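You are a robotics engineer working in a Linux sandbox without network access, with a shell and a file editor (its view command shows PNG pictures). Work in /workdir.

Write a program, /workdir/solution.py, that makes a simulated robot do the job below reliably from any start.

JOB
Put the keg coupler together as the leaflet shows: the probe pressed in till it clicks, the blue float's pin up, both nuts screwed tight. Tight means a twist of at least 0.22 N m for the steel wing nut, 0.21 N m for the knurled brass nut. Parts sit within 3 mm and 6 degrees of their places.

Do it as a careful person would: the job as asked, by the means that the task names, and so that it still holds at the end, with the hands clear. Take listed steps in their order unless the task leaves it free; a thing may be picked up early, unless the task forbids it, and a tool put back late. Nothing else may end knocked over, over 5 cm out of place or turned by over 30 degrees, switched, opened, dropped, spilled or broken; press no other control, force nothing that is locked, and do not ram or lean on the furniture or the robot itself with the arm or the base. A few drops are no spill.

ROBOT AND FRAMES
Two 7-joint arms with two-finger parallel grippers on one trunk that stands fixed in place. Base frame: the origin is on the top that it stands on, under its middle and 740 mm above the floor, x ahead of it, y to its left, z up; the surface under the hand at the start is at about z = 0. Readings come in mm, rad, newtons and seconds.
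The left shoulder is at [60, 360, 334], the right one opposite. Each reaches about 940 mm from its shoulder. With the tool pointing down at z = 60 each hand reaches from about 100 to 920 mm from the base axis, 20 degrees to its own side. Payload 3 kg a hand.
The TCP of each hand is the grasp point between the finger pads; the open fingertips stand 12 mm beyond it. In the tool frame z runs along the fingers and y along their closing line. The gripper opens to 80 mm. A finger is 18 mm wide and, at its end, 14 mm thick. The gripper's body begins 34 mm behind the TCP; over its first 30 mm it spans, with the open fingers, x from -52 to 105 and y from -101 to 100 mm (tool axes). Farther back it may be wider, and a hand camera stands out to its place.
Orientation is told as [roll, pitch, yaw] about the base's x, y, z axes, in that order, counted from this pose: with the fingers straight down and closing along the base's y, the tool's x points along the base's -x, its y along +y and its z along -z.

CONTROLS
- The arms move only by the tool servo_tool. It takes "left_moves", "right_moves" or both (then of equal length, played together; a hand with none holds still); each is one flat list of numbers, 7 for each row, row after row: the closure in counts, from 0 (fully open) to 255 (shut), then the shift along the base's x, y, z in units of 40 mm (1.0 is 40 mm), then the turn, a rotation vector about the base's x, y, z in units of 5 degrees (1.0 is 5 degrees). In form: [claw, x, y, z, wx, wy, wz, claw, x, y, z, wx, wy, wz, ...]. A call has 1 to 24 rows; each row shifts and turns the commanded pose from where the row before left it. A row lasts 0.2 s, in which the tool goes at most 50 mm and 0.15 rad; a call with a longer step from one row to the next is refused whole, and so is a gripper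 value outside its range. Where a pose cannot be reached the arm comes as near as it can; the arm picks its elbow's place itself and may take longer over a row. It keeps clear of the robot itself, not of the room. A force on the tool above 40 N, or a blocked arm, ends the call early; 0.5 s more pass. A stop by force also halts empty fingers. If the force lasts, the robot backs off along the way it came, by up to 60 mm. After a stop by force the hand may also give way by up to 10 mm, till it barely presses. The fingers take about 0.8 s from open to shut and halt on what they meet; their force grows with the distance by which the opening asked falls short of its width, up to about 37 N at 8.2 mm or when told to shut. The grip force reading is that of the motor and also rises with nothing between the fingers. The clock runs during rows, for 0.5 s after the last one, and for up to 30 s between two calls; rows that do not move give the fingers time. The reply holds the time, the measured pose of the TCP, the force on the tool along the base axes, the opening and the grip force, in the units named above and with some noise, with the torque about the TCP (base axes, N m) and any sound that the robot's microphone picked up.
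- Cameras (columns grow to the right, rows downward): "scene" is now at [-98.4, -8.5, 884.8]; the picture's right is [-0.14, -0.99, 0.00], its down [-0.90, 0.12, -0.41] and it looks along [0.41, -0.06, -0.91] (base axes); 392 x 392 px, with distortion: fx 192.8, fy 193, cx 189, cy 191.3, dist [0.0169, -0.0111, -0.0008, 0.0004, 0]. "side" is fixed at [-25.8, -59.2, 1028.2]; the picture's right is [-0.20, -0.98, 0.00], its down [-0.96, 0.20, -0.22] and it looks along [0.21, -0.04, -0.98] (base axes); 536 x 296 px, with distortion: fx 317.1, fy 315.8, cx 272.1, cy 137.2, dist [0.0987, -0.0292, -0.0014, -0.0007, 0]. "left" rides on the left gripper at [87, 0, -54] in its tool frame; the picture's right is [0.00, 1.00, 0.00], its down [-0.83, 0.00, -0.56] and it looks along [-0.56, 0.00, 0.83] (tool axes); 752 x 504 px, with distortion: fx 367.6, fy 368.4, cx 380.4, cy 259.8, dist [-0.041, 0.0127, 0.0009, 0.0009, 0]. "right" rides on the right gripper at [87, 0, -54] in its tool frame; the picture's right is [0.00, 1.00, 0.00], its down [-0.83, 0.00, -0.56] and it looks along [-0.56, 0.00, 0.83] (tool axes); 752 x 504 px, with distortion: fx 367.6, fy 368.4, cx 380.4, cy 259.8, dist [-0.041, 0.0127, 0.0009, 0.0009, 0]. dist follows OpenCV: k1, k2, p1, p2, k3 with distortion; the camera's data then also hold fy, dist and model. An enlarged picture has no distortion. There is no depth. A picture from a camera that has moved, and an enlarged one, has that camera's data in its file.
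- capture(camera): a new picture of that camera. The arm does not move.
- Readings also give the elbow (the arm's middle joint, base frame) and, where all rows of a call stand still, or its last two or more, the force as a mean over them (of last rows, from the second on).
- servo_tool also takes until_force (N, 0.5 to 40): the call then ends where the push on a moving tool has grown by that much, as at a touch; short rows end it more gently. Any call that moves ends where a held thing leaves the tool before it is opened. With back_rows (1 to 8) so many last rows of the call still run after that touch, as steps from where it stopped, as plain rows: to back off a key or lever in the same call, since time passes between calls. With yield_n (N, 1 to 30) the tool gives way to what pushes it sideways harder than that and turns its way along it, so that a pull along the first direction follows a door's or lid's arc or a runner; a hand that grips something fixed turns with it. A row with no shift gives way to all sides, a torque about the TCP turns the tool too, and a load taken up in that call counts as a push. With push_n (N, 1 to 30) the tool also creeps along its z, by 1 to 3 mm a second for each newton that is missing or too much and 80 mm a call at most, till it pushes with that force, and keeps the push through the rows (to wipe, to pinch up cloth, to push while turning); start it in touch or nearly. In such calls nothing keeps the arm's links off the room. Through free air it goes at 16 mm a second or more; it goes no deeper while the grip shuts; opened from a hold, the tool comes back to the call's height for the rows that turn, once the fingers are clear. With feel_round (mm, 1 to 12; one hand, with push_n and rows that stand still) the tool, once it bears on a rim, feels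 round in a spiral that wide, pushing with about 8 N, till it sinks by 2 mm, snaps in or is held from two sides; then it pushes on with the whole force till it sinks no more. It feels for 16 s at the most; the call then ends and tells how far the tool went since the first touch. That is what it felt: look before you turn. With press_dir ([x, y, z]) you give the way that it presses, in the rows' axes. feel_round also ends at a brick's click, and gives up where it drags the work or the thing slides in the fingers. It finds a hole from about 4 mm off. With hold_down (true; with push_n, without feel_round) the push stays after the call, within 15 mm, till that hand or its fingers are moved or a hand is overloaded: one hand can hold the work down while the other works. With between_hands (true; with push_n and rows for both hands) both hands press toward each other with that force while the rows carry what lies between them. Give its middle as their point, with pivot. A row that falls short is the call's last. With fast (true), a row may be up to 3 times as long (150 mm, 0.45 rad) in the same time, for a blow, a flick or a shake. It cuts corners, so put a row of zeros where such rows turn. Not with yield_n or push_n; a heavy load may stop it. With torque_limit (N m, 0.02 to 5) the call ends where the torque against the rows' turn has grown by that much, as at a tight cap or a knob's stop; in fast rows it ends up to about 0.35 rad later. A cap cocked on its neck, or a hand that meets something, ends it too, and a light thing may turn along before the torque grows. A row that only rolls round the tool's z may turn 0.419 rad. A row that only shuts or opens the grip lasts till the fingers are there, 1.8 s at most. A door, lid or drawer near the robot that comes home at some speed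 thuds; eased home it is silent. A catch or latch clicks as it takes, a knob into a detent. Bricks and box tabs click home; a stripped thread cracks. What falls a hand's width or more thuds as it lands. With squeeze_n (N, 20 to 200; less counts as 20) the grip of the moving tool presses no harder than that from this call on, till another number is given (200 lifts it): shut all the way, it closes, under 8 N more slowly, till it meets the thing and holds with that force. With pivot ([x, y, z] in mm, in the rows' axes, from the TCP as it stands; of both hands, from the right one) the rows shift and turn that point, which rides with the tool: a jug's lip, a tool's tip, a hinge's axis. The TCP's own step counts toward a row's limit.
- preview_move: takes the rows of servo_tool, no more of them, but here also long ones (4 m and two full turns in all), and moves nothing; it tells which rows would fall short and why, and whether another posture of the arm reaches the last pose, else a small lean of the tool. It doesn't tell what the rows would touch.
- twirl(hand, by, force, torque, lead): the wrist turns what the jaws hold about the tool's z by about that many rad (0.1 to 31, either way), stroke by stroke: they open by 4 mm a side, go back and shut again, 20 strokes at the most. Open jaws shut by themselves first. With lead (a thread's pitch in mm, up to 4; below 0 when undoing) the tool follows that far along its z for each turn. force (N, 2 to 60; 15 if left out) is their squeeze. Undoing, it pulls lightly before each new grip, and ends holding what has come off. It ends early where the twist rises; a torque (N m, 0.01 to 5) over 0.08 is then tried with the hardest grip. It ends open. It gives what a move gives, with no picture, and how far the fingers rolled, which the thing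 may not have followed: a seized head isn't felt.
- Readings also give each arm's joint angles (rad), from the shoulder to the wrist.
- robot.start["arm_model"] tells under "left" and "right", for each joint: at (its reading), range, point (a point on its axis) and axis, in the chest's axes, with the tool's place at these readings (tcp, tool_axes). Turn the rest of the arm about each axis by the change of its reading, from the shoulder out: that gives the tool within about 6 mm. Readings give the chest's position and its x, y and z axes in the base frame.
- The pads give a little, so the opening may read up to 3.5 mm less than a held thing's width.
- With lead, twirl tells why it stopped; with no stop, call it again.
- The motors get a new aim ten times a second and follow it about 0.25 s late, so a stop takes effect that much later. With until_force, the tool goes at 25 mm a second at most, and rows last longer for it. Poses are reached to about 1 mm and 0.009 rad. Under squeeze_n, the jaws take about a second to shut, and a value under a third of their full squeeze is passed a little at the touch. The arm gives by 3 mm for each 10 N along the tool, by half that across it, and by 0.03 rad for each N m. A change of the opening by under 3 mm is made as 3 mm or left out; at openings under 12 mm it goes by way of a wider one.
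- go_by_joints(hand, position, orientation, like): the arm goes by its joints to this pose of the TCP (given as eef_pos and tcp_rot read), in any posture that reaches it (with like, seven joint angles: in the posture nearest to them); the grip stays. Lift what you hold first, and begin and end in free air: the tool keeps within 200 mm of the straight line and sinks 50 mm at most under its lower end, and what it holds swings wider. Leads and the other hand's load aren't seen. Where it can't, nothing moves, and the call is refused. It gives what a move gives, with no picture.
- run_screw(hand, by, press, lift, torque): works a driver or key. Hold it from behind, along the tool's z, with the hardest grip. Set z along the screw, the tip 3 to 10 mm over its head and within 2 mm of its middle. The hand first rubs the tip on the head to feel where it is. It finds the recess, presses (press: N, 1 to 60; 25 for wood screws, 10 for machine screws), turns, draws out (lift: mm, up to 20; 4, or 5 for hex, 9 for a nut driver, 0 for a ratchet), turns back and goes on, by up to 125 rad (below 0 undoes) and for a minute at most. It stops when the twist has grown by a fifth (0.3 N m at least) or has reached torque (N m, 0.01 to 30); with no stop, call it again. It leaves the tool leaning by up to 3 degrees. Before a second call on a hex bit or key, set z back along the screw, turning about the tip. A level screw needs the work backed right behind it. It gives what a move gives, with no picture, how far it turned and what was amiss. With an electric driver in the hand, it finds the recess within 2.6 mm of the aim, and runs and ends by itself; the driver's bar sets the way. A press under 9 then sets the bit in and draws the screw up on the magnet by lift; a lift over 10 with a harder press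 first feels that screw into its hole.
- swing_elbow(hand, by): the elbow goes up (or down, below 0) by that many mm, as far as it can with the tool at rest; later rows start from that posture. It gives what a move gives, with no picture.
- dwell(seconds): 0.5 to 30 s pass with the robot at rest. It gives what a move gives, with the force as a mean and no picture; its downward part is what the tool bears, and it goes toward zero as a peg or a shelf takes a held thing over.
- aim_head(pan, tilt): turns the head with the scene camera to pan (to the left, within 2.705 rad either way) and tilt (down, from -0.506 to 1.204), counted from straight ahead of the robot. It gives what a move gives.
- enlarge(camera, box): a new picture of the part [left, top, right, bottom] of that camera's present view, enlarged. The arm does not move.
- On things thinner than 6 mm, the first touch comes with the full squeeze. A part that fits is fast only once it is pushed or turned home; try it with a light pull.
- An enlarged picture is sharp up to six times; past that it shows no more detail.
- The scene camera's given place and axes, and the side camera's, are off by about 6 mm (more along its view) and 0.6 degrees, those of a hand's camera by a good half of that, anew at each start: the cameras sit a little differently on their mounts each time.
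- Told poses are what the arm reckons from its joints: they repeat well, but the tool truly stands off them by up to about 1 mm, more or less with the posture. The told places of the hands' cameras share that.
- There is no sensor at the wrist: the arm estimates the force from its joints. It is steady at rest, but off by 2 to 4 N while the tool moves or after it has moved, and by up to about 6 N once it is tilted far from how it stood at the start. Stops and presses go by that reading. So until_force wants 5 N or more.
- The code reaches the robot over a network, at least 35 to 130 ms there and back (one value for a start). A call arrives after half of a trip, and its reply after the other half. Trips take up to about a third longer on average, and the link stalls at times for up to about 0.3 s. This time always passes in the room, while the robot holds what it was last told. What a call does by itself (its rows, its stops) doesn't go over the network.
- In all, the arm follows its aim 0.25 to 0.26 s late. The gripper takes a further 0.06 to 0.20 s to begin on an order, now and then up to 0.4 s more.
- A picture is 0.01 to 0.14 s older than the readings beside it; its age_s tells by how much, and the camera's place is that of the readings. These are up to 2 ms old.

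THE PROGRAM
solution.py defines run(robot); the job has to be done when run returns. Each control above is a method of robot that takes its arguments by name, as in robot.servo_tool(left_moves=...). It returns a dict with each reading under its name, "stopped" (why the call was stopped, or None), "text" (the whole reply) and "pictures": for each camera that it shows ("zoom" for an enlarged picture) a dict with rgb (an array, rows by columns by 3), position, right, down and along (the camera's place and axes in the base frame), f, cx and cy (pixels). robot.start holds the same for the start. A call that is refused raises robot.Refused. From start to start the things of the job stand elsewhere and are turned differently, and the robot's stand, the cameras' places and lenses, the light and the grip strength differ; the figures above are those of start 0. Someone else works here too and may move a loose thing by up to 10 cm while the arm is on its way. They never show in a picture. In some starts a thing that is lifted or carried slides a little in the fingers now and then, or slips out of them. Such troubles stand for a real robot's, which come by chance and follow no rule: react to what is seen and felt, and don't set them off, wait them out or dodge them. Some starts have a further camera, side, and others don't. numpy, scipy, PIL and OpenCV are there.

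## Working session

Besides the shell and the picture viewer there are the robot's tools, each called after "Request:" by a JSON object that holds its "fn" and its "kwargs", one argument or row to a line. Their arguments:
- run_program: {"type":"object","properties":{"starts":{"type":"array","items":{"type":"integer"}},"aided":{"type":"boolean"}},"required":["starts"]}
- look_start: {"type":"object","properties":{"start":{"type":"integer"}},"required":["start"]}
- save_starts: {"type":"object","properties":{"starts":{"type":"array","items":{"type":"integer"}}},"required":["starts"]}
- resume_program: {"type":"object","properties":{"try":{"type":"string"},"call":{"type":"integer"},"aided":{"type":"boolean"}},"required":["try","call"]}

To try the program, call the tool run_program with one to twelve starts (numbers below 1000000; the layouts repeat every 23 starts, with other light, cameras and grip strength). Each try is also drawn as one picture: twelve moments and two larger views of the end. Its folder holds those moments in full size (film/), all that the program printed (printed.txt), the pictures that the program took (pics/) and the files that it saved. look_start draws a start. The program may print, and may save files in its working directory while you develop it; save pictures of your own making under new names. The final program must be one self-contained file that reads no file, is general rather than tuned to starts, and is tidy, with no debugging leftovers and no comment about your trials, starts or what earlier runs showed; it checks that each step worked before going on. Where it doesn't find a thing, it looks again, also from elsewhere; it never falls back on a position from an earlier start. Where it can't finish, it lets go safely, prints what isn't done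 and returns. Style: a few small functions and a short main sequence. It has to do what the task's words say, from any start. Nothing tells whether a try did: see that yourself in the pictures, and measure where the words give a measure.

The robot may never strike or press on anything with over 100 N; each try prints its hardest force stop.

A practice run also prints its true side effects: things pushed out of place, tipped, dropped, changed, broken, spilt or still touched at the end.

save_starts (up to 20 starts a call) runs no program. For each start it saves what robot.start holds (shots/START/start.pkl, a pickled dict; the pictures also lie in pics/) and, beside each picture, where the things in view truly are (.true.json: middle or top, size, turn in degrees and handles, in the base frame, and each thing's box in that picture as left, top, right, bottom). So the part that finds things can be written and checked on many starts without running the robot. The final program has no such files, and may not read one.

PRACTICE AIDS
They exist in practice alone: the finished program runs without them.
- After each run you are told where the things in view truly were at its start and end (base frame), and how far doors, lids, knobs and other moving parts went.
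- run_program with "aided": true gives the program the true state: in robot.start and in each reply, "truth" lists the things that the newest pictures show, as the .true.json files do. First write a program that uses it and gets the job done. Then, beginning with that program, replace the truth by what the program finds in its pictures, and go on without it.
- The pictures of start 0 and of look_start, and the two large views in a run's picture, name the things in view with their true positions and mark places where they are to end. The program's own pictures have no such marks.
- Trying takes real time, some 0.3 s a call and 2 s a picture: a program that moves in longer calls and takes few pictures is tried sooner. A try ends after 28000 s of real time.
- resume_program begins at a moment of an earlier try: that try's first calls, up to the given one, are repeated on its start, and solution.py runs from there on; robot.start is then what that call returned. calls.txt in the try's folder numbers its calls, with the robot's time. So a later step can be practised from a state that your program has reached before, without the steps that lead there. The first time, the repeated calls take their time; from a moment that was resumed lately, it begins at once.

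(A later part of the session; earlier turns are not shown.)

```bash
cd /workdir/runs; for p in PROBE FLOAT SEAL STEEL_TAIL WING_NUT BRASS_TAIL BRASS_NUT; do echo -n "$p: "; grep -h "insert $p" 037_*/notes.txt | sed 's/.*depth \([0-9.]*\).*foot \([0-9.]*\).*/\1>\2/' | tr '\n' ' '; echo; done; grep -v find_part 037_start135/notes.txt | sed -n '/mount VALVE/,/mount BRASS_TAIL/p' | cut -c1-170;  grep -v find_part 037_start135/notes.txt | sed -n '/mount PROBE/,/press PROBE/p' | cut -c1-170 | head -12
```

```text
PROBE: 41.5>41.94 41.5>55.86 41.5>41.07 41.5>41.6 41.5>41.15 41.5>41.66 41.5>41.17 41.5>100.07 41.5>41.59 51.5>52.13 41.5>42.07 47.0>47.29 41.5>42.32 41.5>97.89 41.5>41.51 
FLOAT: 116.0>115.77 116.5>115.75 115.5>114.5 115.5>115.86 116.5>116.93 116.5>115.73 115.5>115.01 116.0>115.2 116.5>116.93 116.5>116.76 116.5>115.79 116.0>115.46 
SEAL: 124.5>124.08 124.5>123.91 124.0>123.69 124.0>123.89 124.5>124.51 124.0>123.59 124.0>123.17 123.5>123.15 123.0>122.17 123.5>123.57 124.0>122.85 
STEEL_TAIL: 123.0>123.53 123.0>123.04 123.0>123.31 123.0>122.07 123.0>123.22 123.0>123.35 123.0>123.9 123.0>123.1 123.0>123.36 123.0>123.06 123.0>123.51 
WING_NUT: 121.0>122.7 121.0>121.98 121.0>122.09 121.0>122.05 121.0>121.77 121.0>121.97 121.0>121.83 121.0>121.21 121.0>121.34 121.0>121.43 121.0>121.6 
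BRASS_TAIL: 91.0>91.5 91.0>91.94 91.0>91.22 91.0>90.41 91.0>91.72 91.0>91.24 91.0>91.85 91.0>91.61 91.0>91.06 91.0>91.51 91.0>91.73 
BRASS_NUT: 87.5>89.01 87.5>87.89 87.5>89.05 87.5>88.68 87.5>88.59 87.5>88.89 87.5>88.58 87.5>87.79 87.5>88.41 
[64 c368] STEP mount VALVE t 645.6
[64 c370] plan take L 1.38 [ 368.5 -181.6   27.4][ 0.  0. -1.] w 33.0 t 0
[66 c378] take loc VALVE [ 367.9 -181.6    0.5][0. 0. 1.] d[-0.6  0.  -0.4] v2 0.65 p0.88 err[-0.1  0.4  0.5] tilt0
[67 c385] TROUBLE it is not properly in the fingers
[67 c385] grip VALVE L [ 0.2 -0.7 26.8][-0.   -0.01 -1.  ] d[0. 0. 0.] bias 0 w 16.6 [0.02, 0.05] err[60.9 17.9 63.2] tilt65
[67 c385] RETRY mount VALVE t 669.0
[67 c387] plan lay L 1.24 [440.2 140.8  27.3][ 0.  0. -1.] w 30.6 t 0
[72 c407] plan take L 4.3 [ 301.8 -203.6   19. ][ 0.  0. -1.] w 33.0 t 0
[74 c418] take loc VALVE [ 315.5 -196.9    2.8][-0.85 -0.32  0.42] d[-1.1  1.2  0.2] v2 0.68 p0.81 err[0.  0.9 0. ] tilt65
[75 c425] grip VALVE L [-15.6   0.   17.5][ 0.87  0.   -0.49] d[0.3 0.  0.4] bias -1.95 w 18.4 [0.37, 0.37] err[ 0.5  0.  -0.1] tilt65
[75 c425] plan put L 4.63 [ 333.8 -116.4  104.2][-0.43  0.76 -0.49] w 28.4 t 0
[76 c429] grip VALVE L [-15.6   0.1  17.6][ 0.87  0.   -0.5 ] d[0. 0. 0.] bias -2.0 w 18.4 [0.43, 0.44] err[ 0.2 -0.1 -0.2] tilt5
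[76 c455] EVENT move<insert<put stopped in row 5 (left hand): the force on the tool passed its limit at 40 N (the readings are from after the stop); the commanded pose is
[76 c471] TROUBLE it does not go in
[76 c471] insert VALVE entry 90.0 depth 79.0 off [0.8 1.2] foot 81.56 calls 42
[76 c471] RETRY mount VALVE t 791.8
[76 c473] plan lay L 5.03 [427.1 162.5  27.5][-0.81 -0.3  -0.5 ] w 32.4 t 0
[78 c491] sits fit VALVE.crown [ 327.6 -112.9   72.4][0.   0.25 0.97] d[-2.4  0.3 -3.3] v2 0.01 p0.00 err[ -93.4 -270.4   72.1] tilt0
[78 c491] NOT SEATED VALVE
[83 c503] plan take R 1.6 [422.1 159.8  27.1][ 0.  0. -1.] w 33.0 t 0
[85 c512] take loc VALVE [421.5 158.8   0.5][0. 0. 1.] d[-0.6 -1.  -0.1] v2 0.62 p0.80 err[ 0.5 -1.2  0.5] tilt0
[86 c519] grip VALVE R [ 0.1 -0.1 26.7][ 0.    0.01 -1.  ] d[0.1 0.1 0.1] bias -0.72 w 15.0 [0.48, 0.48] err[ 0.6 -0.6  0.4] tilt1
[86 c519] plan put R 7.01 [ 330.2 -109.9  105.2][ 0.    0.01 -1.  ] w 25.0 t 0
[88 c528] check_base fit PORT [ 330.5 -110.9    1. ][-0.    0.01  1.  ] d[ 0.1 -0.7  1. ] v2 0.63 p0.88 
[89 c529] grip VALVE R [ 0.1 -0.1 26.6][ 0.  0. -1.] d[-0.1  0.  -0.1] bias -0.69 w 15.0 [0.52, 0.52] err[-0.3  0.1  1. ] tilt0
[89 c534] insert VALVE entry 90.0 depth 75.5 off [0.5 0.2] foot 75.78 calls 5
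[91 c547] sits fit VALVE.crown [ 330.9 -109.6   75.4][-0.01  0.    1.  ] d[0. 0. 0.] v2 0.55 p0.65 err[-0.2  0.4  0.4] tilt0
[91 c547] STEP mount BRASS_TAIL t 922.9
[0 c4] STEP mount PROBE t 4.1
[18 c37] find_sockets loc PORT [ 330.1 -109.8    0.4][0. 0. 1.] d[0.2 0.7 1. ] v2 0.55 p0.86 
[20 c44] find_sockets loc BORE [329.7 -49.3   0.3][0. 0. 1.] d[-0.2  1.1  0.9] v2 0.55 p0.84 
[20 c44] plan take L 17.54 [411.2  68.9  19.1][-0.16  0.06 -0.98] w 43.5 t 15.0
[21 c49] take loc PROBE [345.8 116.8   9.9][ 0.8  -0.59  0.07] d[ 0.2 -0.1 -0.5] v1 0.52 p0.91 err[-0.4  0.1 -0.1] tilt86
[22 c56] grip PROBE L [81.  -2.2 23.4][-0.97  0.03 -0.25] d[ 2.4 -1.1  0.3] bias 0 w 21.6 [0.34, 0.61] err[-0.7 -0.2  0.1] tilt86
[22 c56] plan put L 1.25 [331.6 -51.5 128.8][-0.63  0.73 -0.25] w 31.6 t 0
[22 c56] TROUBLE no free way for the left arm
[22 c56] RETRY mount PROBE t 123.0
[22 c57] plan lay L 0.82 [461.8 161.1  20.8][-0.16  0.   -0.99] w 35.6 t 0
[22 c64] plan take L 4.98 [450.9 161.   20.7][-0.17 -0.01 -0.98] w 36.0 t 0.0
[24 c74] take loc PROBE [377.8 156.8  10.3][1.   0.01 0.07] d[ 0.1 -3.1 -1.7] v2 0.58 p0.89 err[-0.3  0.   0.3] tilt86
```

```bash
cd /workdir/dev; ls; wc -l p*.py; cat p1.py p2.py
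```

```text
ba.py
ba2.py
base.py
e_all.py
e_bal.py
e_brass.py
e_conf.py
e_find.py
e_fix.py
e_grip.py
e_plan.py
e_rank.py
e_route.py
e_route0.py
e_score.py
e_sits.py
ed.py
fing.py
lib0.py
logs.py
meas.py
meas2.py
meas3.py
mk
mkdata.py
mont.py
old
p1.py
p2.py
p2_old.py
p2b.py
p2b_old.py
p3.py
p3_old.py
p4.py
p5.py
par
refine.py
res
sc
show.py
sim.py
state.py
t1.py
tw
x1.py
x_log.py
x_res.py
x_survey.py
x_t1.py
   93 p1.py
  250 p2.py
  195 p2_old.py
  111 p2b.py
   45 p2b_old.py
  256 p3.py
  177 p3_old.py
  277 p4.py
  289 p5.py
 1693 total
"""Assembles the keg coupler as its leaflet shows.

The hand cameras are calibrated on the fingers, every part is found by
fitting its outline to pictures, and every move is checked against a model of the surroundings.
Lengths are in mm. A pose is a 4 x 4 matrix; a part's own z runs from its foot to its top.
"""
from collections import namedtuple
from itertools import cycle, product

import cv2
import numpy as np
from scipy.spatial.distance import cdist
from scipy.spatial.transform import Rotation

UP = np.array([0.0, 0.0, 1.0])
RANDOM = np.random.default_rng(0)


class Trouble(Exception):
    """A step did not go as planned."""


# ---------------------------------------------------------------- geometry

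def unit(v):
    return v / (np.linalg.norm(v, axis=-1, keepdims=True) + 1e-12)


def pose(position=(0, 0, 0), rotation=np.eye(3)):
    T = np.eye(4)
    T[:3, :3], T[:3, 3] = rotation, position
    return T


def turn(axis, degrees):
    return Rotation.from_rotvec(np.radians(degrees) * unit(np.asarray(axis, float))).as_matrix()


def apply(T, points):
    return np.asarray(points, float) @ T[:3, :3].T + T[:3, 3]


def shifted(T, shift):
    return pose(T[:3, 3] + shift, T[:3, :3])


def pointing(yaw, pitch=0.0):
    """Tool orientation: fingers down, pitched about their closing line, turned about the vertical."""
    return turn(UP, yaw) @ turn([0, 1, 0], pitch) @ np.diag([-1.0, 1.0, -1.0])


def spokes(angles):
    return np.c_[np.cos(angles), np.sin(angles), 0 * angles]


def dotted(a, b, step):
    count = int(np.linalg.norm(b - a) / step) + 1
    return a + (b - a) * (np.arange(count)[:, None] + 0.5) / count


def corners(low_high):
    return lattice(*np.transpose(low_high))


def column(a, b, radius, step=15):
    """Balls (x, y, z, radius) along a line."""
    count = int(np.linalg.norm(np.subtract(b, a)) / step) + 2
    return np.c_[np.linspace(a, b, count), np.full(count, radius)]


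def lattice(*axes):
    return np.stack(np.meshgrid(*axes), -1).reshape(-1, 3)


def turned(T, degrees, point, axis=UP):
    """The pose after a turn about an axis through a point."""
    return pose(point, turn(axis, degrees)) @ shifted(T, -point)


def spun(T, like, step=0.01):
    """The pose T, turned in steps about its own z till it is most like another."""
    spin = T[:3, :3].T @ like[:3, :3]
    degrees = np.degrees(np.arctan2(spin[1, 0] - spin[0, 1], spin[0, 0] + spin[1, 1]))
    return T @ pose(rotation=turn(UP, step * round(degrees / step)))


def heading(T, axis=0):
    """The direction of one of a pose's axes as seen from above, in degrees."""
    return np.degrees(np.arctan2(T[1, axis], T[0, axis]))


def tilt_of(T):
    return np.degrees(np.arccos(np.clip(T[2, 2], -1, 1)))


# ---------------------------------------------------------------- seeing

# Hues as logs of red over green and of green over blue, their spread, the most green, and how much a white glint counts.
Colour = namedtuple("Colour", "hues spread brightest glare", defaults=(9, 0))


def edge_map(image):
    """Each pixel's edge as a vector at twice the edge's angle, and its strength."""
    gx, gy = (cv2.Scharr(image, -1, dx, 1 - dx) / 32 for dx in (1, 0))
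    xx, yy, xy = (cv2.transform(a * b, np.full((1, 3), 1 / 3)) for a, b in ((gx, gx), (gy, gy), (gx, gy)))
    strength = np.sqrt(xx + yy) + 1e-6
    return np.dstack([(xx - yy) / strength, 2 * xy / strength]), strength


def likeness(logs, colour):
    """How near log colours come to a colour."""
    red, green, blue = np.moveaxis(logs, -1, 0)
    hue = np.exp(np.min([(red - green - a) ** 2 + (green - blue - b) ** 2 for a, b in colour.hues], 0) / (-2 * colour.spread ** 2))
    return np.maximum(hue / (1 + np.exp(6 * (green - colour.brightest))), np.float32(colour.glare) * (green > 5.42))


class View:
    """A picture with its camera and its edges; what lies behind the covers (boxes' corners) is left out."""

    def __init__(self, picture, camera, covers=()):
        K = np.array([[picture["f"], 0, picture["cx"]], [0, picture.get("fy", picture["f"]), picture["cy"]], [0, 0, 1]])
        rgb = cv2.undistort(picture["rgb"], K, np.array(picture.get("dist", [0] * 5), float))
        self.eye, self.matrix = camera[:3, 3], K @ np.linalg.inv(camera)[:3]
        self.logs = cv2.GaussianBlur(np.log(rgb.astype(np.float32) + 20), (0, 0), 0.7)
        self.edges, strength = edge_map(self.logs)
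        self.focal, self.faint = picture["f"], 1.5 * np.median(strength) + 0.004
        self.open = np.pad(np.ones(np.subtract(strength.shape, 10), np.float32), 5)
        for cover in covers:
            cv2.fillConvexPoly(self.open, cv2.convexHull(np.int32(self.project(cover))), 0)
        self.lines = self.edges * (self.open / (strength + self.faint))[..., None]

    def project(self, points):
        scaled = points @ self.matrix[:, :3].T + self.matrix[:, 3]
        return scaled[..., :2] / np.maximum(scaled[..., 2:], 1)

    def sample(self, image, points):
        return cv2.remap(image, self.project(points).astype(np.float32), None, cv2.INTER_LINEAR)

    def shows(self, points):
        return self.sample(self.open, points[None])[0] > 0.5

    def nearest_edges(self, points, tangents, reach):
        """For points on lines: the direction across, how far along it an edge lies, and how clear that is."""
        normals, pixels = unit(np.cross(tangents, points - self.eye)), self.project(points)
        tx, ty = unit(self.project(points + tangents / 10) - pixels).T
        size = 0.1 / (np.abs(((self.project(points + normals / 10) - pixels) * np.c_[-ty, tx]).sum(1)) + 1e-6)
        spread = max(reach / np.median(size), 1.0)
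        steps = np.arange(-int(2 * spread) - 2, int(2 * spread) + 3)
        edges = self.sample(self.edges, points[:, None] + np.outer(size, steps)[..., None] * normals[:, None])
        profile = (edges * np.c_[ty * ty - tx * tx, -2 * tx * ty][:, None]).sum(2)
        before, here, after = profile[:, :-2], profile[:, 1:-1], profile[:, 2:]
        clear = (here > np.maximum(np.maximum(before, after), 0)) * here ** 2 / (here ** 2 + self.faint ** 2)
        place = steps[1:-1] + np.clip((after - before) / (4 * here - 2 * before - 2 * after + 1e-9), -1, 1)
        clear *= np.exp(-(place / spread) ** 2 / 2)
        best = np.arange(len(points)), (clear * np.abs(here) ** 0.2).argmax(1)
        return normals, place[best] * size, clear[best]


class Shape:
    """A turned body, given by its profile of (radius, height) points, with further rings and lines on it."""

    def __init__(self, profile=((0, 0), (0, 1)), rings=(), lines=(), balls=(), colour=None, core=None, step=0.8):
        profile, self.colour, self.round = np.array(profile, float), colour, not len(lines)
        self.profile, (self.radius, self.length) = profile, profile.max(0)
        self.centre = (profile[:, 1].min() + self.length) / 2 * UP
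        skin = [spokes(np.linspace(0, 2 * np.pi, 3 + int(r / step), endpoint=False)) * r + z * UP
                for a, b in zip(profile, profile[1:]) for r, z in [a, *dotted(a, b, 6 * step)[1:]]]
        self.balls = np.vstack([np.pad(np.vstack(skin), [(0, 0), (0, 1)]), *balls])
        self.size = (np.linalg.norm(self.balls[:, :3] - self.centre, axis=1) + self.balls[:, 3]).max()
        inside = np.zeros((int(self.length * 10) + 20, int(self.radius * 10) + 10), np.uint8)
        cv2.fillPoly(inside, [np.int32(np.round(profile * 10) + [0, 10])], 1)
        self.inside = cv2.erode(inside, np.ones((5, 5))) > 0
        sides = np.diff(profile, axis=0)
        bends = (unit(sides) * np.roll(unit(sides), 1, axis=0)).sum(1) < 0.9
        edges = []
        for radius, height in [*profile[:-1][bends & (profile[:-1, 0] > 0)], *rings]:
            out = spokes(np.linspace(0, 2 * np.pi, 8 + int(5 * radius / step), endpoint=False))
            edges.append(np.stack([out * radius + height * UP, np.cross(UP, out)], 1))
        for line in lines:
            for a, b in zip(np.array(line[:-1], float), np.array(line[1:], float)):
                edges.append([[point, unit(b - a)] for point in dotted(a, b, step)])
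        self.edges = np.concatenate(edges)
        self.flanks = np.array([[*point, side[0] / side[1]] for corner, side in zip(profile, sides)
                                if side[1] > 0.5 and corner[0] > 0
                                for point in dotted(corner, corner + side, step)]).reshape(-1, 3)
        if core is None and colour:
            z, r = RANDOM.permutation(np.argwhere(self.inside))[:40].T / 10
            core = spokes(np.arange(40) * 2.4) * 0.7 * r[:, None] + np.outer(z - 1, UP)
        self.core, self.crown = core, self

    def middle(self, T):
        return apply(T, self.centre)

    def solid(self, T):
        return np.c_[apply(T, self.balls[:, :3]), self.balls[:, 3]]

    def outline(self, T, eye):
        """The points and directions of the edges that an eye sees of this shape at pose T; those in line count once."""
        eye, (r, z, slope), edges = (eye - T[:3, 3]) @ T[:3, :3], self.flanks.T, [self.edges]
        cosine = (r + slope * (eye[2] - z)) / (np.hypot(*eye[:2]) + 1e-6)
        for side in (-1, 1):
            out = spokes(np.arctan2(eye[1], eye[0]) + side * np.arccos(np.clip(cosine, -1, 1)))
            limb = np.stack([out * r[:, None] + np.outer(z, UP), unit(out * slope[:, None] + UP)], 1)
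            edges.append(limb[np.abs(cosine) < 1])
        points, tangents = np.concatenate(edges).transpose(1, 0, 2)
        ways = np.arange(0.7, self.length + 2 * self.radius, 0.7 + self.length / 50)
        rays = points[:, None] + unit(eye - points)[:, None] * ways[:, None]
        rows = np.clip(rays[..., 2] * 10 + 10.5, 0, len(self.inside) - 1).astype(int)
        columns = np.minimum(np.hypot(rays[..., 0], rays[..., 1]) * 10 + 0.5, self.inside.shape[1] - 1).astype(int)
        seen = np.flatnonzero(~self.inside[rows, columns].any(1))
        cells = np.round(unit(points[seen] - eye) * np.linalg.norm(eye) / 0.6) @ [1, 1e3, 1e6]
        seen = seen[np.sort(np.unique(cells, return_index=True)[1])]
        return apply(T, points[seen]), tangents[seen] @ T[:3, :3].T

    def painted(self, T, views):
        """How much of the shape at pose T shows its colour."""
        if self.colour is None:
            return 1.0
        core = apply(T, self.core)
        marks = [likeness(view.sample(view.logs, core[None])[0], self.colour)[view.shows(core)] for view in views]
        return np.concatenate([[0], *marks]).mean()


def fit(shape, T, views, freedom, reach=1.5):
    """Moves the pose till the outline lies on the views' edges; also tells which share of it then does.

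    Each row of freedom is a shift and a turn about the shape's middle by which the pose may be off.
    """
    freedom, moved, share = np.array(freedom, float), np.zeros(len(freedom)), 0.0
    for reach in np.geomspace(reach, 0.1, 9):
        middle, found = shape.middle(T), [np.zeros((0, 8))]
        for view in views:
            points, tangents = shape.outline(T, view.eye)
            shown = view.shows(points)
            if shown.any():
                normals, offsets, clear = view.nearest_edges(points[shown], tangents[shown], reach)
                found.append(np.c_[normals, np.cross(points[shown] - middle, normals), offsets, clear])
        found = np.vstack(found)
        if len(found) < 12:
            return T, 0.0
        J, offsets, clear, step = found[:, :6] @ freedom.T, found[:, 6], found[:, 7], 0 * moved
        noise = np.median(np.abs(offsets[clear >= np.median(clear)])) + 0.03
        for scale in (3, 1.5, 1):
            weights = clear / ((scale * noise) ** 2 + (offsets - J @ step) ** 2) / 10
            step = np.linalg.solve((J.T * weights) @ J + np.eye(len(step)), (J.T * weights) @ offsets - moved)
        moved, (shift, spin), share = moved + step, (step @ freedom).reshape(2, 3), clear.sum() / (len(clear) + 10)
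        T = pose(middle + shift, Rotation.from_rotvec(spin).as_matrix()) @ shifted(T, -middle)
    return T, share


def best_fit(shape, starts, views, freedom, reach=1.5):
    """Of the fits from these poses the one that shows best in outline and colour, and its score."""
    fits = [fit(shape, T, views, freedom, reach) for T in starts]
    return max(((T, share * shape.painted(T, views) ** 0.5) for T, share in fits), key=lambda found: found[1])


def search(shape, starts, shifts, views, step):
    """These poses, each at the shift (they are step mm apart) where its outline meets most edges; the best first."""
    scores = np.zeros((len(starts), len(shifts)))
    for view in views:
        blur = 0.5 * step * view.focal / np.linalg.norm(shape.middle(starts[0]) - view.eye)
        lines = cv2.GaussianBlur(view.lines, (0, 0), blur)
        for score, T in zip(scores, starts):
            points, tangents = (a[np.linspace(0, len(a) - 1, 120).astype(int)] for a in shape.outline(T, view.eye))
            tx, ty = unit(view.project(points + tangents / 10) - view.project(points)).T
            found = view.sample(lines, points + shifts[:, None]).reshape(len(shifts), -1)
            score += found @ np.c_[ty * ty - tx * tx, -2 * tx * ty].ravel()
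    return [shifted(starts[k], shifts[scores[k].argmax()]) for k in np.argsort(-scores.max(1))]


def locate(shape, T, views, span):
    """A resting part's pose within span mm of a guess, however it is turned, and a score of how well it shows."""
    upright, across = abs(T[2, 2]) > 0.95, np.linspace(-span, span, 21)
    rolled = [T @ pose(rotation=turn(UP, roll)) for roll in ([0] if upright or shape.round else range(-26, 27, 13))]
    starts = [turned(R, yaw, shape.middle(T)) for R in rolled for yaw in range(0, 360, 360 if upright and shape.round else 6)]
    starts = search(shape, starts, lattice(across, across, [0]), views, span / 10)[:6]
    freedom = np.diag([3, 3, 1 if views[1:] else 0.01, 0, 0, 0.1] if upright else [3, 3, 3, 0.05, 0.05, 0.1])
    return best_fit(shape, [T, *starts], views, freedom, 1 + span / 15)


class Overview:
    """Several views laid over each other as seen from above, level by level."""

    def __init__(self, views, low=(-130, -470), high=(620, 510), step=1.5):
        self.views, self.low, self.step, self.levels = views, low, step, {}
        self.grid = np.dstack(np.meshgrid(*(np.arange(a, b, step) for a, b in zip(low, high)), [0.0]))

    def outside(self, T, x, y):
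        return (np.abs(apply(np.linalg.inv(T), self.grid))[..., :2] > [x, y]).any(-1)

    def away(self, point, distance):
        return np.linalg.norm(self.grid[..., :2] - point[:2], axis=-1) > distance

    def level(self, z, colour):
        """The views' mean edges at height z, or how like and how unlike a colour they are."""
        if (z, colour) not in self.levels:
            total, count = 0, 0.4
            for view in self.views:
                warp = view.matrix @ [[self.step, 0, self.low[0]], [0, self.step, self.low[1]], [0, 0, z], [0, 0, 1]]
                logs, shown = (cv2.warpPerspective(image, warp, self.grid.shape[1::-1], flags=cv2.WARP_INVERSE_MAP + 1)
                               for image in (view.logs, view.open))
                if colour:
                    marks = np.abs(likeness(logs, colour) - np.float32([0, 1])[:, None, None])
                else:
                    edges, strength = edge_map(logs)
                    marks = cv2.GaussianBlur(edges / (strength + 0.04)[..., None], (0, 0), 0.7).transpose(2, 0, 1)
                total, count = total + marks * shown, count + shown
            self.levels[z, colour] = np.ascontiguousarray(total / count)
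        return self.levels[z, colour]

    def match(self, points, weights, colour=None):
        """The weighted mean of the levels at these points, for each shift of them across the table."""
        total = np.zeros(self.grid.shape[:2], np.float32)
        for (x, y, z), weight in zip(np.round(points / [self.step, self.step, 2]).astype(int), weights.tolist()):
            (rows, to_rows), (columns, to_columns) = (
                [slice(max(d, 0), max(size + min(d, 0), 0)) for d in (shift, -shift)]
                for shift, size in zip((y, x), total.shape))
            for marks, factor in zip(self.level(2 * z, colour), weight):
                total[to_rows, to_columns] += marks[rows, columns] * factor
        return total / len(points)

    def guesses(self, shape, rests, count, free=True):
        """The poses at which the shape, in one of its ways to rest, best matches in outline and colour."""
        scores = []
        for T in rests:
            points, tangents = shape.outline(T, 5000 * UP)
            flat = np.flatnonzero(np.abs(tangents[:, 2]) < 0.95)
            chosen = flat[np.linspace(0, len(flat) - 1, 60).astype(int)]
            tx, ty = unit(tangents[chosen, :2]).T
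            scores.append(free * (self.match(points[chosen], np.c_[ty * ty - tx * tx, -2 * tx * ty]).clip(0) + 0.06))
            if shape.colour:
                ways, middle = spokes(np.arange(25) * np.pi / 12), shape.middle(T)
                rim = points[(points @ ways.T).argmax(0)] * [1, 1, 0] + 7 * ways + middle[2] * UP
                rim = np.vstack([dotted(a, b, 2) for a, b in zip(rim, rim[1:])])
                samples = np.vstack([apply(T, shape.core[:12]), rim[np.arange(12) * len(rim) // 12]])
                scores[-1] *= (self.match(samples, np.repeat([[2, 0], [0, 1.4]], 12, 0), shape.colour) - 0.6).clip(0) ** 2
        scores, found, apart = np.array(scores), [], int(max(10, shape.length / 4, shape.radius) / self.step)
        for _ in range(count):
            k, y, x = np.unravel_index(scores.argmax(), scores.shape)
            found.append(shifted(rests[k], self.grid[y, x]))
            alike = [abs(T[2, 2] - rests[k][2, 2]) < 0.2 for T in rests]
            scores[alike, max(y - apart, 0):y + apart + 1, max(x - apart, 0):x + apart + 1] = -1
        return found
```

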